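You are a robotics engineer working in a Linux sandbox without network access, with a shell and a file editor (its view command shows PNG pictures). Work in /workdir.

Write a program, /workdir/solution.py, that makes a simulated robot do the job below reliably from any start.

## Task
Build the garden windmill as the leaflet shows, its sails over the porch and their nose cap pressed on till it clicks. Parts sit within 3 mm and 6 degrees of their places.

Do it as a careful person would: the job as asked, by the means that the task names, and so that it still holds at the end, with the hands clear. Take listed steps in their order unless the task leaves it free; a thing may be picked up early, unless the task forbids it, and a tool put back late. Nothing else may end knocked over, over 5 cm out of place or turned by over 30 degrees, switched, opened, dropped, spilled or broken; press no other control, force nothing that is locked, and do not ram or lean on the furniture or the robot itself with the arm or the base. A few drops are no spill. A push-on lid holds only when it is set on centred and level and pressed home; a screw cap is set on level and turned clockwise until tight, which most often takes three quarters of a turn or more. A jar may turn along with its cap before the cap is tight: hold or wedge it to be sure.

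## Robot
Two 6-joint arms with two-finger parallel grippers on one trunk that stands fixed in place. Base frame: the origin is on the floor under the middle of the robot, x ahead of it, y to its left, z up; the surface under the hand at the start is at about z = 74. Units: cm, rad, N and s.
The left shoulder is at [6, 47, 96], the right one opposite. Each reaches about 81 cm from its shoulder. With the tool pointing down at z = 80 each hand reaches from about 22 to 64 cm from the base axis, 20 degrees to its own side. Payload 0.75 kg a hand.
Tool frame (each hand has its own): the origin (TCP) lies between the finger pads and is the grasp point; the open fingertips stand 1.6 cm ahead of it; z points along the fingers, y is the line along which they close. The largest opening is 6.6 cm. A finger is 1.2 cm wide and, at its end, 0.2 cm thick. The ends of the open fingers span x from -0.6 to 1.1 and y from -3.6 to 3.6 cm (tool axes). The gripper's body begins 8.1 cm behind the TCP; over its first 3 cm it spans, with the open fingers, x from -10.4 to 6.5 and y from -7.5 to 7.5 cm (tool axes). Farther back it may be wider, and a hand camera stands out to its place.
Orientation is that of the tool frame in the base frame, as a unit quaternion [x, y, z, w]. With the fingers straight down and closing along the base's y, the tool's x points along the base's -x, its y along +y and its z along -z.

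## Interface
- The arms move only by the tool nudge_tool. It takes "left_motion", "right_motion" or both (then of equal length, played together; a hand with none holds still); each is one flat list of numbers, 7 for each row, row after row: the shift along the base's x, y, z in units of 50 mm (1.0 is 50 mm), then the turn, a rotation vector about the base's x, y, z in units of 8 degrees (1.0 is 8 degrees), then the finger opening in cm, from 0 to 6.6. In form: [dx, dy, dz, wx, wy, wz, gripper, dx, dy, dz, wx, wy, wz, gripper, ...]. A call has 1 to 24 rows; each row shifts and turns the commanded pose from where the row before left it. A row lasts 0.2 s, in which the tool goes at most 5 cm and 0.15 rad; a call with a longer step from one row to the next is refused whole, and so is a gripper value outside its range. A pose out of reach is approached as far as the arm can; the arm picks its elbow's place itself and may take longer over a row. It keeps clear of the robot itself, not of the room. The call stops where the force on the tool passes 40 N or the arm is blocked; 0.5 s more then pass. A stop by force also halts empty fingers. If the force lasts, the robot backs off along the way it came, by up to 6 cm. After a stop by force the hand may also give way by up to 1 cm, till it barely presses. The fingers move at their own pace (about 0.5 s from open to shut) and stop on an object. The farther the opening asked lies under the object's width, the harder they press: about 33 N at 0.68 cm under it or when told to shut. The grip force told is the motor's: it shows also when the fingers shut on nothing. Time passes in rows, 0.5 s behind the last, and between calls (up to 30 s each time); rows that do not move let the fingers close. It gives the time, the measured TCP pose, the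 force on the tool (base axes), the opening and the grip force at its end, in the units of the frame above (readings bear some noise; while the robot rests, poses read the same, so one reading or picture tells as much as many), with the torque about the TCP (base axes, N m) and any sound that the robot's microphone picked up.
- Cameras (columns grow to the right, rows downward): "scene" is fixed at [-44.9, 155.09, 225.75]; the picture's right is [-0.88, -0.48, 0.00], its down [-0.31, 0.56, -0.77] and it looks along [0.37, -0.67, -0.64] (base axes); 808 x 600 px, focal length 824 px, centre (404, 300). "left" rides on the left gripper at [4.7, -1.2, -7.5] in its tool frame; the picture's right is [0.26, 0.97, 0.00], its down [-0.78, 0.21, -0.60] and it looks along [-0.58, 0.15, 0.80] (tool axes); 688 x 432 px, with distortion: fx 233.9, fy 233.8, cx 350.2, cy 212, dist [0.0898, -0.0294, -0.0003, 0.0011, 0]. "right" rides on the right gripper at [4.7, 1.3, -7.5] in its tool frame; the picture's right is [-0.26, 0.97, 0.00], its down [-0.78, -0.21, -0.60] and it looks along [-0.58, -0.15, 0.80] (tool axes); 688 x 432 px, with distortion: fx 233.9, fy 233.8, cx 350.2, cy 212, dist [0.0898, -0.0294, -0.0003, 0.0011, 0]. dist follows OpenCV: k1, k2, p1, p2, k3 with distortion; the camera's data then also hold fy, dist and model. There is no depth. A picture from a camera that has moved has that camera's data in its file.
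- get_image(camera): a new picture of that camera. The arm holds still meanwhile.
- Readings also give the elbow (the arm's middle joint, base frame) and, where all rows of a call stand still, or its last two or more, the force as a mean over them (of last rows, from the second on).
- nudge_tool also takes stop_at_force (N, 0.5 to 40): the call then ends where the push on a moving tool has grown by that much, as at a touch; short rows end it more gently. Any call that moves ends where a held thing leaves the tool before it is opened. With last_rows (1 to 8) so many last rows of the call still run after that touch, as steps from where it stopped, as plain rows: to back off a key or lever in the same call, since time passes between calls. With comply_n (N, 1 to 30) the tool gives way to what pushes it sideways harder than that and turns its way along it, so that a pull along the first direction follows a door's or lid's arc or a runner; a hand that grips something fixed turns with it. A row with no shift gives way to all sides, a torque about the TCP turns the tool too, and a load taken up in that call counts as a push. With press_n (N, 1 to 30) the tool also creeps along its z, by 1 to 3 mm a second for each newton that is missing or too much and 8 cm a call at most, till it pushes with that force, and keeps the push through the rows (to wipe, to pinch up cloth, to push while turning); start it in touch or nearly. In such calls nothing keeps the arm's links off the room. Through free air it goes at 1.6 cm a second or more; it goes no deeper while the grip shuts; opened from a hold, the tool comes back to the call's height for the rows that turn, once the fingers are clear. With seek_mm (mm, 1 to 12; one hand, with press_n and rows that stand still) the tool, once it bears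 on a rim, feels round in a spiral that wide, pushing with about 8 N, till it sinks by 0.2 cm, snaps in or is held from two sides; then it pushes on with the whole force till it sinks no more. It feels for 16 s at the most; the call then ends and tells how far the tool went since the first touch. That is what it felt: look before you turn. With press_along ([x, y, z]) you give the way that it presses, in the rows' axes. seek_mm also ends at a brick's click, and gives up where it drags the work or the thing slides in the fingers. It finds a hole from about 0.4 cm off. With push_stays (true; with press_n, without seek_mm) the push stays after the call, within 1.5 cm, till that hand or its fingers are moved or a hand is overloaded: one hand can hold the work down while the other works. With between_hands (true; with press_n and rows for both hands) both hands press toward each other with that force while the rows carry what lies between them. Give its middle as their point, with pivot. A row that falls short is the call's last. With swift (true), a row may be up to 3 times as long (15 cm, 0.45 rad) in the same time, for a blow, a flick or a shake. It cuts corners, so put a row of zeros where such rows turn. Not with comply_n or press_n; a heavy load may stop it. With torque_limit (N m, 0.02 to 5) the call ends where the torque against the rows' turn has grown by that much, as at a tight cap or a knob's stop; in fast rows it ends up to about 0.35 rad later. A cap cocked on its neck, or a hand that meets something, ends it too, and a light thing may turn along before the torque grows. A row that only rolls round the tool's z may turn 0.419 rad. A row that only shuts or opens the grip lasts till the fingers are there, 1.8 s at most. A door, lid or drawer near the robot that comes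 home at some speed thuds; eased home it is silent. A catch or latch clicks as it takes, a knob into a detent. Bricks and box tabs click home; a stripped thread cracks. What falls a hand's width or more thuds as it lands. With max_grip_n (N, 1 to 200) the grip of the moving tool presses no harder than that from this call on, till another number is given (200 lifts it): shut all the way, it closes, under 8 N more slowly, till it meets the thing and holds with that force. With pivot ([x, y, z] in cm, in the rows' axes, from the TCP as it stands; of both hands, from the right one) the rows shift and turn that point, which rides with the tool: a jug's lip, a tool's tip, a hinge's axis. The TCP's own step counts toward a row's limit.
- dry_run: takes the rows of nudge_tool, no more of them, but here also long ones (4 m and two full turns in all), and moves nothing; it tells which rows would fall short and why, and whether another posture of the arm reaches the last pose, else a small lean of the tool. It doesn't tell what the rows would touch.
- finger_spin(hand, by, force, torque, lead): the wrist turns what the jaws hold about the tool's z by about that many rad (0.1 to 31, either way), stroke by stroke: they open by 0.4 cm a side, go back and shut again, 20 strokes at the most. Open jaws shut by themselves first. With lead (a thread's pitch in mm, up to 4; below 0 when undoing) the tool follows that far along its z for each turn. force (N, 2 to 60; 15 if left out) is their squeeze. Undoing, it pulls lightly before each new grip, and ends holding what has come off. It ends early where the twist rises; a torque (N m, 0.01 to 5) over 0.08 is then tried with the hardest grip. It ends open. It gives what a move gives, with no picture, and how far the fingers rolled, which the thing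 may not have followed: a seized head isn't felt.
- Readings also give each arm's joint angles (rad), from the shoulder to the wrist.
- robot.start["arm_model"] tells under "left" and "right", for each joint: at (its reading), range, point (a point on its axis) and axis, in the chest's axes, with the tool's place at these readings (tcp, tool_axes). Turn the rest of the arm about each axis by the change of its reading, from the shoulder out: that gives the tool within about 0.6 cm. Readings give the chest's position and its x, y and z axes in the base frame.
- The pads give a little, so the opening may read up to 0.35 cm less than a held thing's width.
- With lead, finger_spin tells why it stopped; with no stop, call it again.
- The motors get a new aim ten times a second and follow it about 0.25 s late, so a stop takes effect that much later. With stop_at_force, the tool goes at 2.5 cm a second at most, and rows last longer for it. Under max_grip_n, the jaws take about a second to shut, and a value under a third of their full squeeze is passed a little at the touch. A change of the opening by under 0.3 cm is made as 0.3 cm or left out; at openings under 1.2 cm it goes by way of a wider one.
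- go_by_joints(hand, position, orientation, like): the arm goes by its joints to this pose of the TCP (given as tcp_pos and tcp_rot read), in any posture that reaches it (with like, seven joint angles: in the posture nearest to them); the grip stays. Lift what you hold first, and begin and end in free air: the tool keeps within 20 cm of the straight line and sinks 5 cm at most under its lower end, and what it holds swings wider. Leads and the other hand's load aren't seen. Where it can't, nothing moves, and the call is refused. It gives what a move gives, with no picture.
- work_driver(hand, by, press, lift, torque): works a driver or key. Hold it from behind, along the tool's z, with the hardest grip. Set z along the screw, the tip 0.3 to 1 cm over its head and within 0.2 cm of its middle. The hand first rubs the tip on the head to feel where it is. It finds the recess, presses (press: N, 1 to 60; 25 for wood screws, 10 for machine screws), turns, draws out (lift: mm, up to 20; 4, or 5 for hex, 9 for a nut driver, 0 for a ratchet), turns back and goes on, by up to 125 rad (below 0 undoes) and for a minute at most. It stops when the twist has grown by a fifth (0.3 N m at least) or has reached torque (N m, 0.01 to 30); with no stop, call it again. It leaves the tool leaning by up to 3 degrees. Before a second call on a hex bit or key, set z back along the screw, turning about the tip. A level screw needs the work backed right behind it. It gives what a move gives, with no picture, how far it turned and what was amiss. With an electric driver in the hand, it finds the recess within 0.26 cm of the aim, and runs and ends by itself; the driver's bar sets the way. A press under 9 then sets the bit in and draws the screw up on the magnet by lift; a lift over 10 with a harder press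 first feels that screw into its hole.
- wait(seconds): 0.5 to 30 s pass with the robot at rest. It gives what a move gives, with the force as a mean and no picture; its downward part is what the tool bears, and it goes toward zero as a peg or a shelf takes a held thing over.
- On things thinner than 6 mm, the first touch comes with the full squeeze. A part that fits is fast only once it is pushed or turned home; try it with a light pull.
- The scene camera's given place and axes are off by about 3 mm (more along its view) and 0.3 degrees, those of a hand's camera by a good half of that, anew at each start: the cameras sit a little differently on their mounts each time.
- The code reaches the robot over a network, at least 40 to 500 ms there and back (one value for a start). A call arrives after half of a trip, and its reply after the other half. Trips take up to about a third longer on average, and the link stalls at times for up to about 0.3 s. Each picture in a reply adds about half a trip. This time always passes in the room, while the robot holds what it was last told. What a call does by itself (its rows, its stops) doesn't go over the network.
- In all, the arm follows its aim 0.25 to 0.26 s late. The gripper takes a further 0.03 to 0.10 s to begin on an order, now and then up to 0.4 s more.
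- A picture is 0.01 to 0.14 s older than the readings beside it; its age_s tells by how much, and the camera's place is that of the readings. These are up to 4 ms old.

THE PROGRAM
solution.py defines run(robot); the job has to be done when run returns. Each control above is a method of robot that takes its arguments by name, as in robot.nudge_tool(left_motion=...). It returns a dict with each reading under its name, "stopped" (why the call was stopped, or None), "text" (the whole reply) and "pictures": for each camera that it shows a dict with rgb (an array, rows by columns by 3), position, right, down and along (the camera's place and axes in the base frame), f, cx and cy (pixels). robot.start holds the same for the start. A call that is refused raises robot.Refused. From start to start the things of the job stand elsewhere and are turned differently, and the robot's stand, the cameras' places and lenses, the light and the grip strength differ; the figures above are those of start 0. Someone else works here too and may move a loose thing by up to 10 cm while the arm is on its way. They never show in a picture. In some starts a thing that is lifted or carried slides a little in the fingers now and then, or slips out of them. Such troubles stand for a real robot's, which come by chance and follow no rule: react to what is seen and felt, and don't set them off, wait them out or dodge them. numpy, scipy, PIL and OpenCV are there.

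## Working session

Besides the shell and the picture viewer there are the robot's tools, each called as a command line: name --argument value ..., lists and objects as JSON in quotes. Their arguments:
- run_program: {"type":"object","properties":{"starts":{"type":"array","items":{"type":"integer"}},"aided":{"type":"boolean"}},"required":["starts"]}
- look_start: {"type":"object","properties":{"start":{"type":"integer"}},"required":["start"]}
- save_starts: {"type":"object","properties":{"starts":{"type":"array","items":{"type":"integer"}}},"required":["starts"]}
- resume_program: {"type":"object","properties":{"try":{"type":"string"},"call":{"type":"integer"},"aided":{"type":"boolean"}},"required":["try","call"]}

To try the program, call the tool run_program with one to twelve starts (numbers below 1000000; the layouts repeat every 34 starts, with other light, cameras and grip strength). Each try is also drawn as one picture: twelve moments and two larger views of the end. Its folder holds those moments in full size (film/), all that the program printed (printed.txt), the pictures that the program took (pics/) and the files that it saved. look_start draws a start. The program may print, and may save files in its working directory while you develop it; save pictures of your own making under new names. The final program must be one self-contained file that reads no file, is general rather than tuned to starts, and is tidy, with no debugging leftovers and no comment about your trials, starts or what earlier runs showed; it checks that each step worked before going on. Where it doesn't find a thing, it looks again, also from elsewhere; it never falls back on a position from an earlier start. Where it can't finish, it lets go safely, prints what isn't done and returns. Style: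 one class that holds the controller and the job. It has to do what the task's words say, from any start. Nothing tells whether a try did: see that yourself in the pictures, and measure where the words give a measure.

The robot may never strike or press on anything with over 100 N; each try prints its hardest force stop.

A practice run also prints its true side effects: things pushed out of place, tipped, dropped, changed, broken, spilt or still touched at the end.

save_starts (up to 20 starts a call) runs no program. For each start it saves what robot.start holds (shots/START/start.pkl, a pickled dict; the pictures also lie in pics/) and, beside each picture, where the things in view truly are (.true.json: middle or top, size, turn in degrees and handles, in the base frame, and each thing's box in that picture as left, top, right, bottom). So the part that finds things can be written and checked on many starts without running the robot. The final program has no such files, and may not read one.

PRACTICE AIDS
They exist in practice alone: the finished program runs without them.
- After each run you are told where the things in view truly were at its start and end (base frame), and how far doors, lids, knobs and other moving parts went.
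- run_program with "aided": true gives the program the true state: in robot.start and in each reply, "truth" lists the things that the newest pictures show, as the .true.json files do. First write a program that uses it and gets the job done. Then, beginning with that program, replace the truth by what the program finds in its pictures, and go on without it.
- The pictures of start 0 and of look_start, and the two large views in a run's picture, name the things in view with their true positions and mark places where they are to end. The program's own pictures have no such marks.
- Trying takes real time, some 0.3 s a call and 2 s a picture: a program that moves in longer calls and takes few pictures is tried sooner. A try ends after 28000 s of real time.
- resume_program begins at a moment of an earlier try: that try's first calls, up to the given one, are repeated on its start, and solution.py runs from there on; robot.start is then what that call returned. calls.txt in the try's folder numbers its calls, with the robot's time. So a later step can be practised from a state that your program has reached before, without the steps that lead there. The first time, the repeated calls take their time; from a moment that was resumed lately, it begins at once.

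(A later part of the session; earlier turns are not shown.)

```bash
cd /workdir && cat src/e_belief.py
```

```text
# ---------------------------------------------------------------- the job

def seat_on(base, pose, rim, lead=np.eye(4), yields=False, play=(0.025, 0.025, 0.015, 0.002, 0.002, 0.012)):
    """A part's place on another.

    The part comes in against the z of `lead`, which are axes on it, and may first touch `rim` short of its place.
    A base that yields tips under a light push. `play` is how loosely the part sits.
    """
    return Bag(on=base, pose=pose, rim=rim, lead=lead, yields=yields, play=play)


RAILINGS = [f"railing {k + 1}" for k in range(8)]
STOREYS = ["large", "medium", "small"]
SAILS = ["cream", "red"]
FIXTURES = ["rack", "block", "leaflet"]
STEPS = ["porch", "deck"] + RAILINGS + STOREYS + ["floor", "shaft", "roof", "cream", "red", "finial", "nose"]
SEATS = dict(
    porch=seat_on("foot", move(0, -5.775, 1.42), 0.5, play=(0.05, 0.05, 0.015, 0.002, 0.002, 0.025)),
    deck=seat_on("foot", move(z=5.8), 1.4), large=seat_on("deck", move(z=1.8), 1.4),
    medium=seat_on("large", move(z=4.4), 1.4), small=seat_on("medium", move(z=4.2), 1.4),
    floor=seat_on("small", move(z=4.0), 1.4),
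    shaft=seat_on("floor", move(0, 2.85, 2.6) @ spin(X, np.pi / 2), 0.8, move(0, -0.8, 3.5) @ spin(X, -np.pi / 2),
                  play=(0.05, 0.05, 0.02, 0.006, 0.01, 0.015)),
    roof=seat_on("floor", move(z=1.8), 1.6, play=(0.06, 0.06, 0.02, 0.003, 0.003, 0.012)),
    cream=seat_on("shaft", move(z=7.6), 3.3, yields=True, play=(0.03, 0.03, 0.08, 0.03, 0.03, 0.03)),
    red=seat_on("shaft", upright(0, 0, 8.8, np.pi / 2), 2.1, yields=True, play=(0.03, 0.03, 0.08, 0.03, 0.03, 0.04)),
    finial=seat_on("roof", move(0, -0.1, 3.0), 1.1, play=(0.05, 0.05, 0.03, 0.03, 0.03, 0.03)),
    nose=seat_on("shaft", move(z=10.0), 0.9, yields=True, play=(0.03, 0.03, 0.05, 0.02, 0.02, 0.02)),
    **{name: seat_on("deck", spin(Z, k * np.pi / 4) @ move(0, -7.7, 0.8), 0.77, yields=True,
                     play=(0.025, 0.025, 0.015, 0.02, 0.002, 0.008)) for k, name in enumerate(RAILINGS)})
LOOKALIKES = dict(foot=4, deck=2, porch=2, floor=2, roof=2, large=2, medium=2, small=2)
SEARCH_ORDER = ["red", "leaflet", "deck", "rack", "cream", "floor", *STOREYS, "roof", "block", "porch", "finial", "nose"]
OUTLOOKS = ((30, 13, -15, -5), (40, 13, -15, 4), (50, 14, -18, 17), (52, 38, -15, 15), (42, 42, -15, 3), (30, 42, -15, -5))
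STAND_OFF = 3.5
LIFT = 3.5
SLIP = (0.3, 0.03, 0.3, 0.03, 0.15, 0.02)
JOLT = (0.4, 0.4, 0.3, 0.08, 0.08, 0.1)

ARM_DOUBTS = dict(base=(0.35, 0.35, 0.35, 0.007, 0.007, 0.007), offsets=(0.015, 0.015, 0.015, 0.045, 0.04, 0.045),
                  mount=(0.17, 0.17, 0.35, 0.003, 0.003, 0.003), sway=(0.025, 0.025, 0.025, 0.002, 0.002, 0.002))
ON_TABLE = (1.5, 1.5, 0.02, 0.002, 0.002, 0.2)


class Windmill:
    """The controller and the job."""

    def __init__(self, robot):
        self.robot = robot
        self.random = np.random.default_rng(0)
        self.parts, self.arms, self.outline = {}, {}, None
        names = [(hand, kind) for hand in HANDS for kind in ARM_DOUBTS] + ["foot"] + STEPS + FIXTURES
        self.slots = {name: slice(6 * k, 6 * k + 6) for k, name in enumerate(names)}
        self.doubt = np.zeros((6 * len(names), 6 * len(names)))
        for hand in HANDS:
            joints = np.delete(robot.start["arm_model"][hand]["at"], 2) * JOINT_SIGNS[hand]
            mount = inv(SHOULDERS[hand] @ joint_frames(joints)[-1]) @ camera_pose(robot.start["pictures"][hand])
            self.arms[hand] = Bag(base=SHOULDERS[hand], offsets=np.zeros(6), mount=mount, sway=np.eye(4),
                                  told_mount=mount, joints=joints, aim=joints, in_step=False, parked=False,
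                                  opening=WIDEST, width=WIDEST, load=None, grip=None, push=np.zeros(3))
        self.doubt_arms()

    # ------------------------------------------------------------ what is believed to be where

    def doubt_arms(self):
        for hand in HANDS:
            for kind, spread in ARM_DOUBTS.items():
                self.tie((hand, kind), np.diag(np.square(spread)))

    def tie(self, name, noise, source=None):
        """Makes the error of a state that of `source`, a linear map of all errors, plus noise."""
        slot = self.slots[name]
        source = np.zeros((6, len(self.doubt))) if source is None else source
        shared = source @ self.doubt
        self.doubt[slot], self.doubt[:, slot] = shared, shared.T
        self.doubt[slot, slot] = shared @ source.T + noise

    def loosen(self, name, spread, axes=np.eye(4)):
        """Allows that a part, with what rests on it, has moved by about this much, in axes given from its own."""
        root = np.zeros((len(self.doubt), 6))
        for other in self.pile(name):
            root[self.slots[other]] = adjoint(inv(self.pose_of(other)) @ self.pose_of(name) @ axes) * spread
        self.doubt += root @ root.T

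    def pile(self, name):
        """A part and all that rests on it."""
        return [name] + [top for other, part in self.parts.items() if part.on == name for top in self.pile(other)]

    def pass_to(self, name, hand):
        """Takes a part to ride with this hand from now on, or with none."""
        part, pose, motion = self.parts[name], self.pose_of(name), self.part_motion(name)
        self.arms[hand or part.hand].load = hand and name
        if hand:
            pose, motion, part.on = inv(self.camera(hand)) @ pose, motion - self.hand_motion(hand, pose), None
        part.pose, part.hand = pose, hand
        self.tie(name, 0, motion)

    def enter(self, name, pose, spread, on=None, axes=np.eye(4)):
        """Takes a part to be at this pose, resting on another part or else on the table."""
        source = adjoint(inv(pose) @ self.pose_of(on)) @ self.part_motion(on) if on else None
        self.parts[name] = Bag(model=MODELS[name.split()[0]], pose=pose, hand=None, on=on, seated=False)
        self.tie(name, 0, source)
        self.loosen(name, spread, axes)

    def set_down(self, name, pose, spread):
        """Takes a part to rest at about this pose, on the table or on a pair of sails that lies there."""
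        corners = apply(pose, MODELS[name.split()[0]].corners)
        sole = corners[corners[:, Z] < corners[:, Z].min() + 0.05]
        on, level = None, TABLE
        for sails in SAILS if name in ("finial", "nose") else ():
            for height in (0.39, 0.6, 1.2) if sails in self.parts else ():
                probe = apply(inv(self.pose_of(sails)), [(*sole.mean(0)[:2], TABLE + height - 0.1)])
                if distance_to(MODELS[sails].bulk, probe) < 0.05:
                    on, level = sails, TABLE + height
        axes = inv(pose) @ move(*sole.mean(0))
        self.enter(name, shifted(pose, (level - sole[:, Z].min()) * UP),
                   (spread, spread, 0.15 if on else 0.02, 0.002, 0.002, 0.08), axes=axes)
        self.parts[name].on = on

    def chain(self, name):
        """A part and those that bear it, as far as they sit in their seats."""
        return [name] + self.chain(self.parts[name].on) if name and self.parts[name].seated else []

    def settle(self):
        """Takes all mounted parts to have sunk back into their seats after a touch."""
        for name in STEPS:
            if name in self.parts and self.parts[name].seated:
                seat = SEATS[name]
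                self.enter(name, self.seat_pose(seat), seat.play, seat.on, seat.lead)
                self.parts[name].seated = True

    def seat_pose(self, seat):
        return self.pose_of(seat.on) @ seat.pose if seat.on else seat.pose

    def entry(self, seat):
        """Axes at the end of a part's way into a seat; z points back along that way."""
        return self.seat_pose(seat) @ seat.lead

    def off_seat(self, name, seat):
        """The twist by which a part lies off a seat, in the axes of its entry."""
        return untwist(inv(self.entry(seat)) @ self.pose_of(name) @ seat.lead)

    def set_joints(self, hand, joints):
        """Notes a new posture; the part of the arm's error that depends on posture fades with the change."""
        arm, slot = self.arms[hand], self.slots[hand, "sway"]
        kept = np.exp(-length(joints - arm.joints) / 0.6)
        arm.joints, arm.sway = joints, twist(kept * untwist(arm.sway))
        self.tie((hand, "sway"), (1 - kept ** 2) * np.diag(np.square(ARM_DOUBTS["sway"])),
                 kept * np.eye(len(self.doubt))[slot])

    def tool(self, hand, joints=None):
        arm = self.arms[hand]
        return arm.base @ joint_frames((arm.joints if joints is None else joints) + arm.offsets)[-1] @ arm.sway

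    def camera(self, hand, joints=None):
        return self.tool(hand, joints) @ self.arms[hand].mount

    def joints_for(self, hand, tool):
        arm = self.arms[hand]
        return solve_joints(inv(arm.base) @ tool @ inv(arm.sway)) - arm.offsets

    def pose_of(self, name):
        """A part's pose in the base frame; that of a held part is kept from the hand's camera."""
        part = self.parts[name]
        return self.camera(part.hand) @ part.pose if part.hand else part.pose

    def hand_motion(self, hand, pose):
        """How all errors move a pose that rides with the hand's camera, in that pose's axes."""
        arm, motion, into = self.arms[hand], np.zeros((6, len(self.doubt))), inv(pose)
        for kind, axes in (("base", arm.base), ("sway", self.tool(hand)), ("mount", self.camera(hand))):
            motion[:, self.slots[hand, kind]] = adjoint(into @ axes)
        motion[:, self.slots[hand, "offsets"]] = joint_motion(arm.joints + arm.offsets, inv(arm.base) @ pose)
        return motion

    def part_motion(self, name):
        """How all errors move a part, in its own axes."""
        hand = self.parts[name].hand
        motion = self.hand_motion(hand, self.pose_of(name)) if hand else np.zeros((6, len(self.doubt)))
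        motion[:, self.slots[name]] = np.eye(6)
        return motion

    def correct(self, motion, information, pull):
        """The Kalman update for evidence about the twist that `motion` maps the errors to."""
        shared = self.doubt @ motion.T
        gain = shared @ inv(np.eye(len(motion)) + information @ motion @ shared)
        self.doubt -= gain @ information @ shared.T
        self.doubt = (self.doubt + self.doubt.T) / 2
        steps = (gain @ pull).reshape(-1, 6)
        for name, step, change in zip(self.slots, steps, twist(steps)):
            if name in self.parts:
                self.parts[name].pose = self.parts[name].pose @ change
            elif isinstance(name, tuple):
                arm, kind = vars(self.arms[name[0]]), name[1]
                arm[kind] = arm[kind] + step if kind == "offsets" else arm[kind] @ change

    # ------------------------------------------------------------ seeing

    def snap(self, hand):
        """A new picture from a hand's camera, with the fingers masked."""
        arm = self.arms[hand]
        view = develop(self.robot.get_image(camera=hand)["pictures"][hand])
        self.set_joints(hand, solve_joints(inv(SHOULDERS[hand]) @ view.pose @ inv(arm.told_mount)))
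        view.hand, view.joints, view.pose, view.whole = hand, arm.joints, self.camera(hand), view.free.copy()
        view.jaws, arm.view = self.jaws(view.pose), view
        for corners in (FINGER, KNUCKLE):
            for jaw in np.split(jaw_points(corners, arm.width), 2):
                blank_out(view, view.free, apply(inv(arm.mount), jaw), 5)
        return view

    def jaws(self, camera):
        """All four fingers as bodies, in a camera's axes."""
        return [(JAW, inv(camera) @ self.tool(hand) @ np.diag([1, side, 1, 1]) @ move(y=arm.width / 2))
                for hand, arm in self.arms.items() for side in (1, -1)]

    def recall(self, view):
        """Puts the belief about an arm into the posture in which it took this picture."""
        self.set_joints(view.hand, view.joints)
        view.pose = self.camera(view.hand)

    def scene(self, view, name, pose):
        """A part at this pose and, behind it in the list, the parts that may overlap it in the picture."""
        into = inv(view.pose)
        bodies = [(self.parts[name].model if name in self.parts else MODELS[name], into @ pose)]
        bodies += [(part.model, into @ self.pose_of(other)) for other, part in self.parts.items() if other != name]
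        bodies += view.jaws
        boxes = [project(view, apply(at, thing.corners)) for thing, at in bodies]
        return [body for body, corners in zip(bodies, boxes)
                if (corners.min(0) <= boxes[0].max(0)).all() and (corners.max(0) >= boxes[0].min(0)).all()]

    def observe(self, view, name, guess=None, upset=None):
        """Fits a part to a picture and, if it is found there, learns from it. Gives the fit or None.

        An upset is a spread and axes by which the part may have moved; it counts if the picture clearly says so.
        """
        view.pose, pose = self.camera(view.hand), self.pose_of(name)
        if self.parts[name].hand == view.hand:
            view = Bag(**{**vars(view), "free": view.whole})
        motion = self.part_motion(name) - self.hand_motion(view.hand, pose)
        noise = self.fit_noise(view, self.parts[name].model, pose)
        spread, bodies = motion @ self.doubt @ motion.T + noise, self.scene(view, name, pose)
        if guess is None:
            fit = fit_body(view, bodies, spread, self.random)
        else:
            fit = fit_body(view, [(self.parts[name].model, guess)], 100 * noise, self.random)
            fit.pull += fit.information @ untwist(inv(pose) @ view.pose @ guess)
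        moved = 0
        for scale in (0.3, 1, 1) if upset else ():
            root = adjoint(upset[1]) * upset[0] * scale
            other = fit_body(view, bodies, spread + root @ root.T, self.random)
            if other and other.quality > 0.28 and (not fit or other.weights.sum() > 1.25 * fit.weights.sum() + 2):
                fit, moved = other, scale
        if moved:
            self.trace("upset", name, moved, fit.step)
            self.loosen(name, np.multiply(upset[0], moved), upset[1])
        if fit:
            fit.found = fit.quality > 0.22
            if fit.found:
                damping = inv(np.eye(6) + fit.information @ noise)
                self.correct(motion, damping @ fit.information, damping @ fit.pull)
        return fit

    def look(self, hand, **upsets):
        """Takes a picture and learns from every part in it, the largest first and those that may have moved last."""
        view, ranks = self.snap(hand), {}
        for name, part in self.parts.items():
            points = apply(inv(view.pose) @ self.pose_of(name), part.model.bulk.points)
            pixels = project(view, points)
            pixels = pixels[lookup(view.whole if part.hand else view.free, pixels) > 0]
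            if len(pixels) > 2 and name != "leaflet" and length(points).min() < 45:
                ranks[name] = name in upsets, -length(np.ptp(pixels, axis=0))
        view.fits = {name: self.observe(view, name, upset=upsets.get(name)) for name in sorted(ranks, key=ranks.get)}
        view.found = [name for name, fit in view.fits.items() if fit and fit.found]
        return view

    def pin(self, motion, off, spread):
        """Learns that a twist, believed to be `off`, is in fact nil within this spread."""
        information = np.diag(np.power(spread, -2.0))
        self.correct(motion, information, -information @ off)

    @staticmethod
    def fit_noise(view, thing, pose):
        """The error that a fit keeps however many edges it has, from blur and flaws of the model."""
        sight = place_of(inv(pose) @ view.pose) - thing.middle
        across = 0.004 + 0.1 * length(sight) / view.f
        noise = np.diag(np.repeat([across ** 2, (0.001 + 0.7 * across / thing.radius) ** 2], 3))
        noise[:3, :3] += np.outer(sight, sight) * (0.7 * across / thing.radius) ** 2
        return adjoint(move(*thing.middle)) @ noise @ adjoint(move(*thing.middle)).T

    def mark_claimed(self, views, but=(), under=()):
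        """Marks what known parts account for; those named as `under` count as ground to stand on."""
        for view in views:
            view.pose, view.unclaimed, view.ground = self.camera(view.hand, view.joints), view.free.copy(), view.wood.copy()
            for name, part in self.parts.items():
                mask = np.ones_like(view.free) if name in (*but, *under) else view.unclaimed
                for corners, _ in part.model.bulk.shapes:
                    blank_out(view, mask, apply(inv(view.pose) @ self.pose_of(name), corners), 1)
                for paint in np.unique(part.model.paints, axis=0) if name in under else ():
                    like = likeness(view, view.tone[mask == 0], paint, np.float32(1))
                    view.ground[mask == 0] = np.maximum(view.ground[mask == 0], like)

    def on_table(self, points, margin=0.5):
        if self.outline is None:
            return ahead(points)
        return (points[..., :2] @ self.outline[:, :2].T + self.outline[:, 2]).max(-1) < -margin

    def locate(self, views, name, rests=(np.eye(4),), slack=1.0):
        """The best place for a thing by colours and edges, or None if there is no good one."""
        thing, best = MODELS[name] if name in MODELS else self.parts[name].model, None
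        for rest in rests:
            for found in search(views, thing, rest, self.random, self.on_table):
                root = adjoint(inv(rest)) * (0.3, 0.3, 0.15, 0.01, 0.01, 0.02 + 0.2 / thing.radius) * slack
                fits = [fit_body(view, self.scene(view, name, found.pose), root @ root.T, self.random)
                        for view in found.views if found.score > -0.1]
                found.fits = [fit for fit in fits if fit]
                if found.fits:
                    found.quality = sum(fit.weights.sum() for fit in found.fits) / (20 + sum(len(fit.weights) for fit in found.fits))
                    found.merit = found.quality + 0.5 * found.score
                    self.trace("cand", name, place_of(found.pose)[:2], yaw_of(found.pose) / DEG, found.score, found.quality)
                    if found.merit > (best.merit if best else 0.1):
                        best = found
        if best:
            best.pose = best.pose @ twist(max(best.fits, key=lambda fit: fit.quality * fit.weights.sum()).step)
        return best

    def learn_from(self, views, names):
        for view in views:
            self.recall(view)
            for name in names:
                self.observe(view, name)

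    def face_right_way(self, views, name, turns):
        """Turns the belief about a nearly symmetric part the way the colours say; gives how clearly they do."""
        ways, misses = spin(Z, np.arange(turns) * 2 * np.pi / (turns * self.parts[name].model.turns)), 0
        for view in views:
            view.pose = self.camera(view.hand, view.joints)
            (thing, pose), *others = self.scene(view, name, self.pose_of(name))
            misses += mismatches(view, [[(thing, pose @ way)] + others for way in ways], apply(pose, thing.corners))
        self.relabel(name, ways[misses.argmin()])
        return np.diff(np.sort(misses))[0]

    def relabel(self, name, turn):
        """Gives a part new axes, as where a turn leaves it the same."""
        self.parts[name].pose = self.parts[name].pose @ turn
        self.tie(name, 0, adjoint(inv(turn)) @ np.eye(len(self.doubt))[self.slots[name]])

    def anchor_cameras(self, views):
        """Finds the foot with each hand's camera, which sets the arms' geometry roughly right."""
        self.mark_claimed(views)
        sightings = []
        for hand in HANDS:
            finds = [self.locate([view], "foot", slack=3) for view in views if view.hand == hand]
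            found = max(filter(None, finds), key=lambda found: found.merit * len(found.fits[0].weights) ** 0.3)
            sightings.append((found.views[0], inv(found.views[0].pose) @ found.pose))
        pose = sightings[0][0].pose @ sightings[0][1]
        for _ in range(2):
            self.doubt_arms()
            self.enter("foot", upright(*place_of(pose)[:2], TABLE, yaw_of(pose)), np.multiply(ON_TABLE, (4, 4, 1, 1, 1, 1)))
            for view, seen in sightings:
                self.recall(view)
                quarters = round((yaw_of(pose) - yaw_of(view.pose @ seen)) / (np.pi / 2))
                self.observe(view, "foot", seen @ spin(Z, quarters * np.pi / 2))
            self.learn_from(views, ["foot"])
            pose = self.pose_of("foot")
        self.mark_claimed(views)
        self.outline = table_outline(views)

    def discover(self, views, name):
        """Looks for a thing in the pictures and enters it, with whatever it carries."""
        self.mark_claimed(views, under=SAILS if name in ("finial", "nose") else ())
        found = self.locate(views, "full " + name if name in ("rack", "block") else name,
                            slack=6 if name == "leaflet" else 1.5)
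        if found:
            self.set_down(name, upright(*place_of(found.pose)[:2], TABLE, yaw_of(found.pose)), 3 if name == "leaflet" else 0.3)
            if name in LOOKALIKES:
                self.face_right_way(found.views, name, LOOKALIKES[name])
            carried = dict(rack=dict(zip(RAILINGS, RACK_PLACES)), block=dict(shaft=move(z=0.6))).get(name, {})
            for other, seat in carried.items():
                self.enter(other, self.pose_of(name) @ seat, (0.05, 0.03, 0.02, 0.01, 0.005, 0.01), on=name)
            self.learn_from(found.views, [name, *carried])
            return found

    def trace(self, *what):
        pass
```

```bash
cd /workdir && cat src/f_motion.py src/g_plan.py
```

```text
    # ------------------------------------------------------------ moving

    def note(self, reply):
        """Takes in the readings of a reply; the TCP's place refines the rounded joint angles."""
        for hand, arm in self.arms.items():
            joints = np.delete(reply[f"{hand}_joint angles"], 2) * JOINT_SIGNS[hand]
            tcp = place_of(joint_frames(joints)[-1])
            rest = reply[f"{hand}_tcp_pos"] - place_of(SHOULDERS[hand]) - tcp
            self.set_joints(hand, joints + np.linalg.pinv(joint_motion(joints, move(*tcp))[:3]) @ rest)
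            arm.width = reply[f"{hand}_grip_width"]
        return reply

    def aims(self, hand, joints, ways):
        arm = self.arms[hand]
        return aims_for(joints, ways, arm.push + (self.parts[arm.load].model.weight * UP if arm.load else 0))

    def drive(self, **aims):
        """Sends the aims of one arm's joints, or of both arms', as rows."""
        tracks = {hand: np.vstack([self.arms[hand].aim, rows]) for hand, rows in aims.items()}
        cuts = np.ceil(np.max([strides(track, 4.5, 0.14) for track in tracks.values()], axis=0) + 1e-9)
        times = np.cumsum(np.r_[0, np.repeat(1 / cuts, cuts.astype(int))])
        for first in range(0, len(times) - 1, 24):
            orders = {}
            for hand, track in tracks.items():
                track = resample(track, np.arange(len(track)), times[first:first + 25])
                shifts, turns = tool_steps(track)
                self.arms[hand].aim = track[-1]
                rows = np.c_[shifts / 5, turns / (8 * DEG), np.full(len(shifts), self.arms[hand].opening)]
                orders[f"{hand}_motion"] = rows.ravel().tolist()
            reply = self.note(self.robot.nudge_tool(**orders))
            if reply["stopped"] or any("out of reach" in key for key in reply):
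                for hand in aims:
                    self.arms[hand].aim, self.arms[hand].in_step = self.arms[hand].joints, False
                raise RuntimeError(f"the move was cut short ({reply['stopped'] or 'out of reach'})")
        return reply

    def set_aim(self, hand, aim):
        """Sets the aims of the joints exactly, or by rows where the robot declines that."""
        pose, arm = SHOULDERS[hand] @ joint_frames(aim)[-1], self.arms[hand]
        try:
            reply = self.note(self.robot.go_by_joints(
                hand=hand, position=place_of(pose).tolist(), orientation=Rotation.from_matrix(pose[:3, :3]).as_quat().tolist(),
                like=np.insert(aim * JOINT_SIGNS[hand], 2, 0).tolist()))
        except self.robot.Refused as why:
            self.trace("refused", why)
            return self.drive(**{hand: [aim]})
        arm.aim, arm.in_step = (arm.joints, False) if reply["stopped"] else (aim, True)
        if reply["stopped"]:
            raise RuntimeError(f"the move was cut short ({reply['stopped']})")
        return reply

    def set_jaws(self, hand, opening):
        arm = self.arms[hand]
        if opening != arm.opening:
            arm.opening = opening
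            self.drive(**{hand: [arm.aim]})

    def posture(self, hand, tool):
        joints = self.joints_for(hand, tool)
        if np.min(joint_room(joints)) < -0.1:
            raise RuntimeError("a pose is out of reach")
        return joints

    def follow(self, hand, postures, pace):
        """Goes through these postures at so many cm a row, starting and ending gently."""
        arm = self.arms[hand]
        if not arm.in_step:
            self.set_aim(hand, self.aims(hand, arm.joints, 0))
        track = np.vstack([arm.joints, postures])
        marks = np.cumsum(np.r_[0, strides(track, pace, 0.13) + 1e-9])
        speeds = np.ones(int(marks[-1]) + 2)
        speeds[[0, -1]] = 0.5
        track = resample(track, marks, np.cumsum(np.r_[0, speeds]) * marks[-1] / speeds.sum())
        ways = np.clip(np.diff(track, axis=0) / 0.0005, -1, 1)
        arm.parked = False
        return self.drive(**{hand: self.aims(hand, track, np.vstack([0.8 * ways[0], ways]))})

    def glide(self, hand, tool, pace=1.0):
        """Takes the tool straight to this pose."""
        start = self.tool(hand) @ PAD
        way = start @ twist(np.linspace(0, untwist(inv(start) @ tool @ PAD), 13)[1:]) @ inv(PAD)
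        return self.follow(hand, self.posture(hand, way), pace)

    def edge_to(self, hand, joints, straight=False):
        """A short, exact move. To go straight after a turn of direction, it first takes up the friction."""
        start = self.arms[hand].joints
        ways = np.clip((joints - start) / 0.001, -1, 1)
        if straight:
            self.set_aim(hand, self.aims(hand, start, 0.7 * ways))
        return self.set_aim(hand, self.aims(hand, joints, ways))

    def poise(self, hand, tool, back):
        """Brings the tool exactly to a pose in free air, every joint coming from the side that `back` lies on."""
        goal = self.posture(hand, tool)
        away = self.posture(hand, shifted(tool, back)) - goal
        self.edge_to(hand, goal + np.copysign(np.maximum(np.abs(away), RUN_UP), away))
        self.edge_to(hand, goal)

    # ------------------------------------------------------------ planning

    def obstacles(self, but=()):
        return [(part.model.bulk, self.pose_of(name)) for name, part in self.parts.items() if name not in but]

    def arm_balls(self, hand, postures, balls, told=False):
        """Centres, for each posture, and radii of the forearm's balls and of these, which ride with the tool.

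        They are where they are believed to be, or where the robot's own readings tell.
        """
        arm = self.arms[hand]
        base, frames = (SHOULDERS[hand], joint_frames(postures)) if told else (arm.base, joint_frames(postures + arm.offsets))
        centres = [apply(base @ frames[j], some[:, :3]) for j, some in ((3, FOREARM_BALLS), (5, balls))]
        return np.concatenate(centres, -2), np.r_[FOREARM_BALLS[:, 3], balls[:, 3]]

    def clearance(self, hand, postures, balls, obstacles, alone=False):
        """For each posture, how near the arm comes to the obstacles, the table, the robot's base or the other arm."""
        centres, radii = self.arm_balls(hand, postures, balls)
        gap = np.min([gaps(centres, radii, obstacles), (centres[..., Z] - radii).min(1) - TABLE,
                      gaps(*self.arm_balls(hand, postures, balls, True), [(PLATFORM, np.eye(4))])], axis=0)
        other = self.arms[OTHER[hand]]
        theirs = self.arm_balls(OTHER[hand], other.joints, np.vstack([HAND_BALLS, finger_balls(other.width)]))
        for centre, size in () if alone else zip(*theirs):
            near = length(centres[:, -1] - centre) < 35
            gap[near] = np.minimum(gap[near], (length(centres[near] - centre) - radii).min(1) - size - 0.5)
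        return gap

    def body(self, hand):
        """The balls that stand for a hand and what it holds."""
        arm = self.arms[hand]
        if not arm.load:
            return hand_balls(max(arm.width, arm.opening))
        return np.vstack([hand_balls(arm.width), load_balls(self.parts[arm.load].model, self.hold(hand))])

    def hold(self, hand):
        """The pose of the held part in the tool's axes."""
        return self.arms[hand].mount @ self.parts[self.arms[hand].load].pose

    def route(self, hand, goal):
        """Postures that lead to the goal well clear of everything."""
        arm = self.arms[hand]
        balls, obstacles = self.body(hand), self.obstacles([arm.load])
        ends = np.array([arm.joints, goal])
        tools, least = self.tool(hand, ends), self.clearance(hand, ends, balls, obstacles)
        rises = sorted(np.ndindex(5, 5), key=sum)
        for attempt in range(400):
            shifts = np.outer(np.array([0, 4, 9, 16, 25])[list(rises[attempt % len(rises)])], UP)
            shifts += self.random.normal(size=(2, 3)) * min(attempt // len(rises), 4) * (3, 3, 1)
            detours = np.clip(self.joints_for(hand, shifted(tools, shifts)), JOINT_LOW, JOINT_HIGH)
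            track = np.vstack([ends[0], np.where(shifts.any(1)[:, None], detours, ends), ends[1]])
            track = resample(track, np.arange(4), np.linspace(0, 3, 25))
            marks = np.cumsum(np.r_[0, strides(track, 1, 0.07) + 1e-9])
            gone = np.linspace(0, marks[-1], int(marks[-1]) + 2)
            track = resample(track, marks, gone)
            needed = np.minimum(1.8, np.minimum(least[0] + 0.25 * gone, least[1] + 0.25 * gone[::-1]) - 0.3)
            if all((self.clearance(hand, track[some], balls, obstacles) > needed[some]).all()
                   for some in (np.s_[1::6], np.s_[:])):
                return track
        raise RuntimeError("there is no clear way")

    def travel(self, hand, goal, pace=3.5):
        self.follow(hand, self.route(hand, goal), pace)

    def park(self, hand):
        if not self.arms[hand].parked:
            self.travel(hand, PARKED)
            self.arms[hand].parked = True

    def viewpoints(self, hand, point, distance):
        """Clear postures in which the hand's camera has this point just beyond the fingertips."""
        heading, pitch, roll = np.mgrid[0:360:20, -20:90:20, -150:151:75].reshape(3, -1) * DEG
        tools = spin(Z, heading) @ spin(Y, np.pi - pitch) @ spin(Z, roll)
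        target = self.arms[hand].mount @ spin(X, 20 * DEG) @ move(z=distance)
        postures = self.joints_for(hand, shifted(tools, point - place_of(tools @ target)))
        postures = postures[joint_room(postures) > 0.1]
        return postures[self.clearance(hand, postures, hand_balls(WIDEST), self.obstacles()) > 2.5]

    def vantage(self, hand, point, names, but=()):
        """The clear posture from which the hand's camera tells best where these parts are around a point."""
        postures = np.vstack([self.viewpoints(hand, point, distance) for distance in (14, 19, 26)])
        cameras, other = self.camera(hand, postures), self.arms[OTHER[hand]]
        sights = place_of(cameras) - point
        centres, radii = self.arm_balls(OTHER[hand], other.joints, HAND_BALLS)
        lines = point + np.linspace(0, 1, 12)[:, None, None, None] * sights[:, None]
        usable = (length(lines - centres) > radii + 1).all((0, 2)) & (unit(sights)[:, Z] > 0.25)
        for eye in but:
            usable &= unit(sights) @ unit(eye - point) < 0.85
        best = Bag(doubt=np.inf)
        for k in self.random.permutation(np.flatnonzero(usable))[:40]:
            view, doubt = Bag(**{**vars(self.arms[hand].view), "pose": cameras[k], "jaws": self.jaws(cameras[k])}), 0
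            for name in names:
                pose = self.pose_of(name)
                motion = visible_edges(view, self.scene(view, name, pose)).motion @ adjoint(inv(pose) @ move(*point))
                doubt += np.trace(inv(0.1 * motion.T @ motion + np.diag(np.repeat([0.3, 0.05], 3) ** -2))[:3, :3])
            doubt *= 1 + 0.2 * np.abs(postures[k] - self.arms[hand].joints).max()
            if doubt < best.doubt:
                best = Bag(doubt=doubt, posture=postures[k])
        if np.isinf(best.doubt):
            raise RuntimeError(f"the {names[0]} cannot be seen")
        return best.posture

    def strain(self, hand, tools, out):
        """The cost of holding these tool poses and of leaving them by `out`; infinite beyond the joints' range."""
        stations = np.array([tools, shifted(tools, out), drawn_back(tools, out, STAND_OFF)])
        room = joint_room(self.joints_for(hand, stations)).min(0)
        return np.where(room > 0.02, 1.5 * np.exp(-np.abs(room) / 0.15), np.inf)

    def has_room(self, hand, grip, thing, pose, out, obstacles):
        """Whether the open hand can come to this grip on a thing at this pose, and leave it."""
        tools = drawn_back(pose @ grip.pose, out, np.array([0, 0.4, 1])[:, None] * STAND_OFF)
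        return self.clearance(hand, self.joints_for(hand, tools), hand_balls(grip.opening),
                              obstacles + [(thing.bulk, pose)], alone=True).min() > 0.1

    def choose(self, name, goals, out, costs=0, source=None, obstacles=None):
        """The best hand, grip and goal for taking a part to one of these poses, or None."""
        thing, options = self.parts[name].model, []
        source = self.pose_of(name) if source is None else source
        obstacles = self.obstacles([name]) if obstacles is None else obstacles
        holds = np.array([grip.pose for grip in thing.grips])
        for hand in HANDS:
            taking = self.strain(hand, source @ holds, LIFT * UP) + [grip.cost for grip in thing.grips]
            usable = np.flatnonzero(np.isfinite(taking))
            total = taking[usable] + self.strain(hand, goals[:, None] @ holds[usable], out) + np.reshape(costs, (-1, 1))
            options += [(total[k, g], hand, k, usable[g]) for k, g in np.argwhere(np.isfinite(total))]
        free = {}
        for cost, hand, k, g in sorted(options):
            if (hand, g) not in free:
                free[hand, g] = self.has_room(hand, thing.grips[g], thing, source, UP, obstacles)
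            if free[hand, g] and self.has_room(hand, thing.grips[g], thing, goals[k], out, obstacles):
                return Bag(cost=cost, hand=hand, grip=thing.grips[g], number=k)
```

```bash
cd /workdir && cat src/h_job.py; cat dev/debug.py tmp/exp.py dev/mk.sh dev/lib.py dev/show.py dev/ed.py
```

```text
    # ------------------------------------------------------------ handling parts

    def survey(self):
        """Pictures of the whole table from both hands."""
        views = []
        for x, y, heading, pitch in OUTLOOKS:
            for hand, side in zip(HANDS, (1, -1)):
                tool = upright(x, side * y, 106, side * heading * DEG) @ spin(Y, np.pi - pitch * DEG)
                self.travel(hand, solve_joints(inv(SHOULDERS[hand]) @ tool))
                views.append(self.snap(hand))
        return views

    def take_stock(self):
        views = self.survey()
        self.anchor_cameras(views)
        for name in SEARCH_ORDER:
            self.discover(views, name)
        self.learn_from(views, [name for name in self.parts if name != "leaflet"])
        for name, turns in LOOKALIKES.items():
            self.face_right_way(views, name, turns)

    def check_load(self, hand):
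        """Sees how the part lies in the fingers now, also through the other hand's camera if that stands by."""
        name, pad = self.arms[hand].load, inv(self.hold(hand)) @ PAD
        self.loosen(name, (0.01, 0.003, 0.01, 0.003 / self.arms[hand].grip.width, 0.005, 0.001), pad)
        views = [self.look(eye, **{name: (SLIP, pad)}) for eye in (hand, OTHER[hand]) if not self.arms[eye].parked]
        if not any(name in view.found for view in views):
            raise RuntimeError(f"the {name} is not in the hand")

    def clamp(self, name, hand, grip):
        """Shuts the jaws on a part, which they centre and square up between them."""
        self.set_jaws(hand, 0)
        self.arms[hand].grip = grip
        if abs(self.arms[hand].width - grip.width + 0.1) > 0.3:
            raise RuntimeError(f"the jaws missed the {name}")
        self.pass_to(name, hand)
        pad = grip.pose @ PAD
        self.loosen(name, (0.03, 0.2, 0.03, 0.05, 0.01, 0.05), pad)
        motion = np.zeros((6, len(self.doubt)))
        motion[:, self.slots[name]] = adjoint(inv(pad))
        motion[:, self.slots[hand, "mount"]] = adjoint(inv(self.parts[name].pose @ pad))
        self.pin(motion, untwist(inv(PAD) @ self.hold(hand) @ pad), (9, 0.04, 9, 0.005 + 0.03 / grip.width, 9, 0.008))

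    def pick(self, name, hand, grip):
        arm, base = self.arms[hand], self.parts[name].on
        self.park(OTHER[hand])
        arm.opening = WIDEST
        self.travel(hand, self.posture(hand, drawn_back(self.pose_of(name) @ grip.pose, UP, STAND_OFF)))
        self.loosen(name, (0.05, 0.05, 0.01, 0.002, 0.002, 0.01))
        if name not in self.look(hand, **{name: (JOLT, np.eye(4))}).found:
            raise RuntimeError(f"the {name} is not where it was")
        arm.opening = grip.opening
        self.glide(hand, drawn_back(self.pose_of(name) @ grip.pose, UP, 1.0))
        self.edge_to(hand, self.posture(hand, self.pose_of(name) @ grip.pose))
        if name not in self.look(hand).found:
            raise RuntimeError(f"the {name} is not where it was")
        self.trace("at grip", untwist(inv(self.pose_of(name) @ grip.pose @ PAD) @ self.tool(hand) @ PAD))
        self.clamp(name, hand, grip)
        if base:
            self.loosen(base, (0.1, 0.1, 0.005, 0.001, 0.001, 0.015))
        self.glide(hand, shifted(self.tool(hand), LIFT * UP), 0.7)
        self.check_load(hand)
        self.trace("held", arm.width, untwist(inv(PAD) @ self.hold(hand) @ grip.pose @ PAD))

    def over_seat(self, hand, seat, offset):
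        """The tool's pose that holds its part so far off a seat, in the axes of its entry."""
        return shifted(self.seat_pose(seat), self.entry(seat)[:3, :3] @ offset) @ inv(self.hold(hand))

    def hover(self, hand, seat, spot, trim):
        """Holds the part still at a spot off the seat, and learns by how much the aim has to be trimmed for that."""
        name = self.arms[hand].load
        for _ in range(4):
            if spot[Z] > seat.rim:
                self.poise(hand, self.over_seat(hand, seat, spot + trim), 0.5 * self.entry(seat)[:3, Z])
            else:
                self.edge_to(hand, self.posture(hand, self.over_seat(hand, seat, spot + trim)))
            trim -= 0.5 * np.clip(self.off_seat(name, seat)[:3] - spot, -0.3, 0.3) * (spot[Z] > seat.rim)
            self.check_load(hand)
            off = self.off_seat(name, seat)
            self.trace("hover", spot, off, trim)
            if (np.abs(off - np.r_[spot, 0, 0, 0]) < (0.05, 0.05, 0.15, 0.02, 0.02, 0.02)).all():
                return

    def lower(self, hand, seat, spot, trim):
        """Feels toward the seat in short steps, which press only lightly, till the part stops or its base gives way."""
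        name, start, stalls = self.arms[hand].load, self.entry(seat), 0
        off = self.off_seat(name, seat)
        while stalls < 2 and off[Z] > (0.08 if seat.yields else -0.25):
            aside = spot[:2] if off[Z] > min(seat.rim, 1.2) - 0.25 else off[:2]
            offset = np.r_[aside, off[Z] - (0.25 if seat.yields else 0.35) - 0.15 * stalls]
            self.edge_to(hand, self.posture(hand, self.over_seat(hand, seat, offset + trim)))
            if seat.yields and self.off_seat(name, seat)[Z] < seat.rim - 0.15:
                for base in self.chain(seat.on):
                    self.loosen(base, (0.015, 0.015, 0.04, 0.01, 0.01, 0.005))
                self.check_load(hand)
            before, off = off, self.off_seat(name, seat)
            stalls = stalls + 1 if before[Z] - off[Z] < 0.1 else 0
            self.trace("lower", off, place_of(inv(start) @ self.entry(seat)))
            if place_of(inv(start) @ self.entry(seat))[Z] < -0.3:
                break
        return off

    def insert(self, hand, seat):
        """Offers the held part to its seat, each time where the opening most likely is, till it is in."""
        name, trim, height = self.arms[hand].load, np.zeros(3), seat.rim + 0.25
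        guesses = self.random.normal(size=(500, 2)) * self.random.choice([0.05, 0.1, 0.16], (500, 1))
        guesses[0] = 0
        weights = np.ones(len(guesses))
        for attempt in range(14):
            if attempt == 2 or attempt == 0 and seat.on == "shaft":
                self.travel(OTHER[hand], self.vantage(OTHER[hand], place_of(self.entry(seat)), [name, seat.on]))
                self.check_load(hand)
            spot = np.r_[guesses[(fits_in(guesses[:, None] - guesses, 0.03) @ weights).argmax() * (attempt > 2)], height]
            self.hover(hand, seat, spot, trim)
            off = self.lower(hand, seat, spot, trim)
            if off[Z] < 0.25:
                return
            weights *= 1 - 0.8 * fits_in(guesses - off[:2], 0.02)
            height = min(off[Z] + 0.4, seat.rim + 0.25)
            self.settle()
            self.edge_to(hand, self.posture(hand, self.over_seat(hand, seat, np.r_[off[:2], height] + trim)), True)
        raise RuntimeError(f"the {name} does not go in")

    def let_go(self, hand, out):
        arm = self.arms[hand]
        self.pass_to(arm.load, None)
        self.set_aim(hand, self.aims(hand, arm.joints, 0))
        self.set_jaws(hand, arm.grip.opening)
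        self.glide(hand, drawn_back(self.tool(hand), out, STAND_OFF))
        self.set_jaws(hand, WIDEST)

    def confirm(self, hand, name):
        """Sees whether a part that has been let go sits in its seat."""
        seat = SEATS[name]
        self.settle()
        self.enter(name, self.seat_pose(seat), (0.1, 0.1, 0.15, 0.03, 0.03, 0.03), seat.on, seat.lead)
        found = name in self.look(hand, **{name: (JOLT, seat.lead)}).found
        if not self.arms[OTHER[hand]].parked:
            found |= name in self.look(OTHER[hand]).found
        off = self.off_seat(name, seat)
        self.trace("left", name, found, off)
        if not found or length(off[:3]) > 0.25 or length(off[3:]) > 5 * DEG:
            raise RuntimeError(f"the {name} does not sit right")
        self.parts[name].seated = True

    def mount(self, name):
        thing, seat = self.parts[name].model, SEATS[name]
        turns = spin(Z, np.arange(thing.turns) * 2 * np.pi / thing.turns)
        out = self.entry(seat)[:3, Z]
        plan = self.choose(name, self.seat_pose(seat) @ turns, out * (seat.rim + 2))
        if not plan:
            raise RuntimeError(f"no hand can take the {name} to its place")
        hand = plan.hand
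        self.trace("plan", name, hand, plan.cost, plan.grip.width, plan.grip.pose[Z, X])
        self.pick(name, hand, plan.grip)
        self.relabel(name, inv(turns[plan.number]))
        self.travel(hand, self.posture(hand, self.over_seat(hand, seat, (seat.rim + 2) * UP)), 2.5)
        self.check_load(hand)
        self.glide(hand, self.over_seat(hand, seat, (seat.rim + 1) * UP))
        self.insert(hand, seat)
        self.let_go(hand, out)
        self.confirm(hand, name)

# ---- dev harness
import pickle, time, os, traceback
np.set_printoptions(precision=2, suppress=True, linewidth=220)
class Counted:
    def __init__(s, r, n=0): s.r, s.n, s.start, s.Refused, s.last = r, n, r.start, r.Refused, r.start
    truth = (); watch = ()
    def __getattr__(s, k):
        def f(**kw):
            s.n += 1
            out = getattr(s.r, k)(**kw)
            if k != 'get_image': s.last = out
            elif 'truth' in out: s.truth = out['truth']
            for l in out['text'].split('\n'):
                if k != 'get_image' and not l.startswith(('time', 'left_', 'right_', 'chest', 'left joints', 'right joints')): log('NOTE', l[:160])
            return out
        return f
LOG = open('log.txt', 'w'); R = None
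def log(*a):
    print(R.n if R else 0, *[('%.2f' % x if isinstance(x, float) else x) for x in a], file=LOG, flush=True)
Windmill.trace = lambda s, *a: (a[0] != 'cand' or R.n > 40) and log(*a)
_look, _snap = Windmill.look, Windmill.snap
def look(w, hand, *a, **k):
    v = _look(w, hand, *a, **k); v.pose = w.camera(hand)
    pts = [(n, visible_edges(v, w.scene(v, n, w.pose_of(n))).pixels.astype(np.float32), f.quality) for n, f in v.fits.items() if f]
    pickle.dump(dict(pts=pts, pose=v.pose, f=v.f, centre=v.centre, light=v.light, hand=hand, arm=Bag(**{**vars(w.arms[hand]),'view':None}), free=cv2.imencode('.png', v.free)[1],
                     parts={n: w.pose_of(n) for n in w.parts}), open('v%04d.pkl' % R.n, 'wb'))
    log('  look', hand, ' '.join('%s:%d' % (n[:3] + n[8:], f.quality * 100) for n, f in v.fits.items() if f))
    for n in R.watch:
        if n in w.parts and R.truth:
            m = w.parts[n].model; c = apply(w.pose_of(n), [(m.low + m.high) / 2])[0]; t = min(R.truth, key=lambda t: length(t['centre'] - c))
            if length(t['centre'] - c) < 2.5: log('    true', t['name'][-8:], t['centre'], t['yaw'], t['tilt'], t['foot_top_z'], 'err', c - t['centre'])
    return v
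def snap(w, hand):
    v = _snap(w, hand); cv2.imwrite('v%04d.jpg' % R.n, v.rgb[..., ::-1], [cv2.IMWRITE_JPEG_QUALITY, 95, cv2.IMWRITE_JPEG_SAMPLING_FACTOR, cv2.IMWRITE_JPEG_SAMPLING_FACTOR_444]); return v
Windmill.look, Windmill.snap = look, snap
def save(w, tag):
    d = {k: v for k, v in vars(w).items() if k != 'robot'}
    d['parts'] = {n: Bag(**{**vars(p), 'model': None}) for n, p in w.parts.items()}
    pickle.dump((R.n, d), open('state%04d.pkl' % R.n, 'wb')); log('=====', tag, 'cpu', round(time.process_time()))
def begin(robot, resume=None):
    global R
    R = Counted(robot)
    if not resume: return Windmill(R)
    w = Windmill.__new__(Windmill); R.n, d = pickle.load(open(resume, 'rb')); vars(w).update(d); w.robot = R
    for n, p in w.parts.items(): p.model = MODELS[n.split()[0]]
    return w
def run(robot):
    w=begin(robot); w.take_stock()
    for n in STEPS[:-2]:
        save(w,n); R.watch=[n]+([SEATS[n].on] if SEATS[n].yields else [])
        try: w.mount(n)
        except RuntimeError as e:
            log('FAIL',n,e)
            if 'no hand' in str(e) and ('rail' in n or n=='porch'): continue
            if 'not where' in str(e):
                del w.parts[n]; w.discover(w.survey(),n); w.mount(n); continue
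            break
#!/bin/sh
# mk.sh [extra files]: solution.py = src + extras
cd /workdir && cat src/*.py "$@" > solution.py && python -c "import ast;ast.parse(open('/workdir/solution.py').read())"
import os
os.environ.setdefault('OPENBLAS_NUM_THREADS','1')
import glob,pickle,time,sys,json
exec(compile(''.join(open(f).read() for f in sorted(glob.glob('/workdir/src/*.py'))),'/workdir/tmp/all.py','exec'))
open('/workdir/tmp/all.py','w').write(''.join(open(f).read() for f in sorted(glob.glob('/workdir/src/*.py'))))
np.set_printoptions(precision=2,suppress=True,linewidth=200)
def sdir(s): return glob.glob(f'/workdir/runs/01[567]_start{s}')[0]
def sheet(ims,cols,size,name='/workdir/tmp/a.png'):
    out=[]
    for im in ims:
        s=min(size[0]/im.shape[1],size[1]/im.shape[0]); im=cv2.resize(im,None,fx=s,fy=s,interpolation=cv2.INTER_AREA)
        out.append(cv2.copyMakeBorder(im,0,max(0,size[1]-im.shape[0]),0,max(0,size[0]-im.shape[1]),0)[:size[1],:size[0]])
    while len(out)%cols: out.append(np.zeros_like(out[0]))
    cv2.imwrite(name,np.vstack([np.hstack(out[i:i+cols]) for i in range(0,len(out),cols)]))
def draw(rgb,pts,box=None,scale=2,label=''):
    """pts: list of (pixels, weights)"""
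    if box is None: box=np.array([0,0,rgb.shape[1],rgb.shape[0]])
    box=np.array(box)
    im=cv2.resize(rgb[box[1]:box[3],box[0]:box[2],::-1],None,fx=scale,fy=scale,interpolation=cv2.INTER_CUBIC)
    for uv,w in pts:
        for i,p in enumerate((uv-box[:2]+.5)*scale-.5):
            cv2.circle(im,tuple(int(round(v*16)) for v in p),16,(255,255,0) if w is None or w[i]>0.25 else (255,0,255),-1,cv2.LINE_AA,4)
    cv2.putText(im,label,(4,18),0,.6,(0,255,0),2)
    return im
TRUE={'windmill foot':'foot','porch':'porch','stage deck':'deck','white railing':'railing','large thatched storey':'large','medium thatched storey':'medium','small thatched storey':'small','green cap floor':'floor','windshaft':'shaft','cap roof':'roof','cream sail pair':'cream','red sail pair':'red','red finial':'finial','yellow nose cap':'nose','nose cap':'nose'}
class Fake:
    def __init__(s,n):
        s.start=pickle.load(open(f'/workdir/shots/{n}/start.pkl','rb')); s.k={'left':0,'right':0}; s.n=n; s.truth={}
    def get_image(s,camera):
        r=pickle.load(open(f'{sdir(s.n)}/{camera}{s.k[camera]}.pkl','rb')); s.k[camera]+=1
        for t in r['truth']:
            s.truth[TRUE.get(t['name'],t['name'])]=upright(*t['centre'][:2],t['foot_top_z'][0],t['yaw']*DEG)
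            if t['name'] not in TRUE: s.other=t
        return r
def overlay(w,v,scale=2,box=None,label='',names=None):
    pts=[]; v.pose=w.camera(v.hand,v.joints)
    for n in names or w.parts:
        e=visible_edges(v,w.scene(v,n,w.pose_of(n)))
        if len(e.pixels)>3: pts.append((e.pixels,edge_strength(v,e,1).max(1)))
    return draw(v.rgb,pts,box,scale,label)
def state(run,call=None):
    d='/workdir/runs/'+run.replace('_','_start'); f=d+'/state%04d.pkl'%call if call else sorted(glob.glob(d+'/state*.pkl'))[-1]
    w=Windmill.__new__(Windmill); n,d=pickle.load(open(f,'rb')); vars(w).update(d)
    for n,p in w.parts.items(): p.model=MODELS[n.split()[0]]
    return w
def why(w,name,show=12):
    thing,seat=w.parts[name].model,SEATS[name]; out=w.entry(seat)[:3,Z]*(seat.rim+2); rows=[]
    def block(hand,g,pose,out):
        Q=w.joints_for(hand,drawn_back(pose@g.pose,out,np.array([0,.4,1])[:,None]*STAND_OFF))
        c={n:w.clearance(hand,Q,hand_balls(g.opening),[(p.model.bulk,pose if n==name else w.pose_of(n))]).min() for n,p in w.parts.items()}
        c={'-':w.clearance(hand,Q,hand_balls(g.opening),[]).min(),**c}; n=min(c,key=c.get); return n,round(c[n],2)
    for hand in HANDS:
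        for g in thing.grips:
            a=w.strain(hand,w.pose_of(name)@g.pose,LIFT*UP)
            G=w.seat_pose(seat)@spin(Z,np.arange(thing.turns)*2*np.pi/thing.turns); b=w.strain(hand,G@g.pose,out)
            if np.isfinite(a) or np.isfinite(b.min()): rows.append((min(a,50)+min(b.min(),60),hand,g,a,b.min(),G[b.argmin()]))
    for r in sorted(rows,key=lambda r:r[0])[:show]:
        _,hand,g,a,b,G=r; print(hand,'w',g.width,'tilt',round(np.arcsin(g.pose[Z,X])/DEG),'take %.2f put %.2f'%(a,b),block(hand,g,w.pose_of(name),UP),block(hand,g,G,out))
import cv2,numpy as np,pickle,sys,glob,os
# show.py run cols scale crop|- calls...   (call with suffix r = raw)
run,cols,sc,crop=sys.argv[1],int(sys.argv[2]),float(sys.argv[3]),sys.argv[4]
box=np.array([0,0,688,432] if crop=='-' else [190,40,510,300] if crop=='c' else list(map(int,crop.split(','))))
ims=[]
for a in sys.argv[5:]:
    if '_' in a: run=a; continue
    f='/workdir/runs/%s/v%04d'%(run.replace('_','_start'),int(a.rstrip('r')))
    im=cv2.resize(cv2.imread(f+'.jpg')[box[1]:box[3],box[0]:box[2]],None,fx=sc,fy=sc,interpolation=cv2.INTER_CUBIC if sc>1 else cv2.INTER_AREA)
    if os.path.exists(f+'.pkl') and a[-1]!='r':
        for n,uv,q in pickle.load(open(f+'.pkl','rb'))['pts']:
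            for p in (uv-box[:2]+.5)*sc-.5: cv2.circle(im,tuple(int(round(v*16)) for v in p),10 if sc<1.5 else 14,(255,255,0) if q>.22 else (255,0,255),-1,cv2.LINE_AA,4)
    cv2.putText(im,run[4:]+':'+a,(3,16),0,.6,(0,255,0),2); ims.append(im)
while len(ims)%cols: ims.append(ims[0]*0)
cv2.imwrite('/workdir/tmp/a.png',np.vstack([np.hstack(ims[i:i+cols]) for i in range(0,len(ims),cols)]))
import re
def sub(f,old,new,count=1):
    p='/workdir/src/'+f+'.py' if '/' not in f else f; s=open(p).read()
    assert old in s, (f,old[:70])
    open(p,'w').write(s.replace(old,new) if count==0 else s.replace(old,new,count))
def put(f,new,after=None):
    """replace (or insert after `after`) each def in `new`"""
    p='/workdir/src/'+f+'.py'; s=open(p).read()
    ind=re.match(r'\n*( *)',new).group(1)
    def span(name):
        m=re.search(r'^(%s@\w+\n)?%sdef %s\(.*?(?=^%s\S|^\S|\Z)'%(ind,ind,name,ind),s,re.S|re.M)
        return m and m.span()
    for m in re.finditer(r'^(?:%s@\w+\n)?%sdef (\w+)\(.*?(?=^%s\S|\Z)'%(ind,ind,ind),new,re.S|re.M):
        name=m.group(1); body=m.group(0).rstrip()+('\n\n' if ind else '\n\n\n'); sp=span(name)
        if sp: s=s[:sp[0]]+body+s[sp[1]:]
        else:
            e=span(after)[1] if after else len(s); s=s[:e]+body+s[e:]
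        after=name
    open(p,'w').write(s)
def drop(f,name,ind='    '):
    p='/workdir/src/'+f+'.py'; s=open(p).read()
    m=re.search(r'^(%s@\w+\n)?%sdef %s\(.*?(?=^%s\S|^\S|\Z)'%(ind,ind,name,ind),s,re.S|re.M)
    open(p,'w').write(s[:m.start()]+s[m.end():])
```

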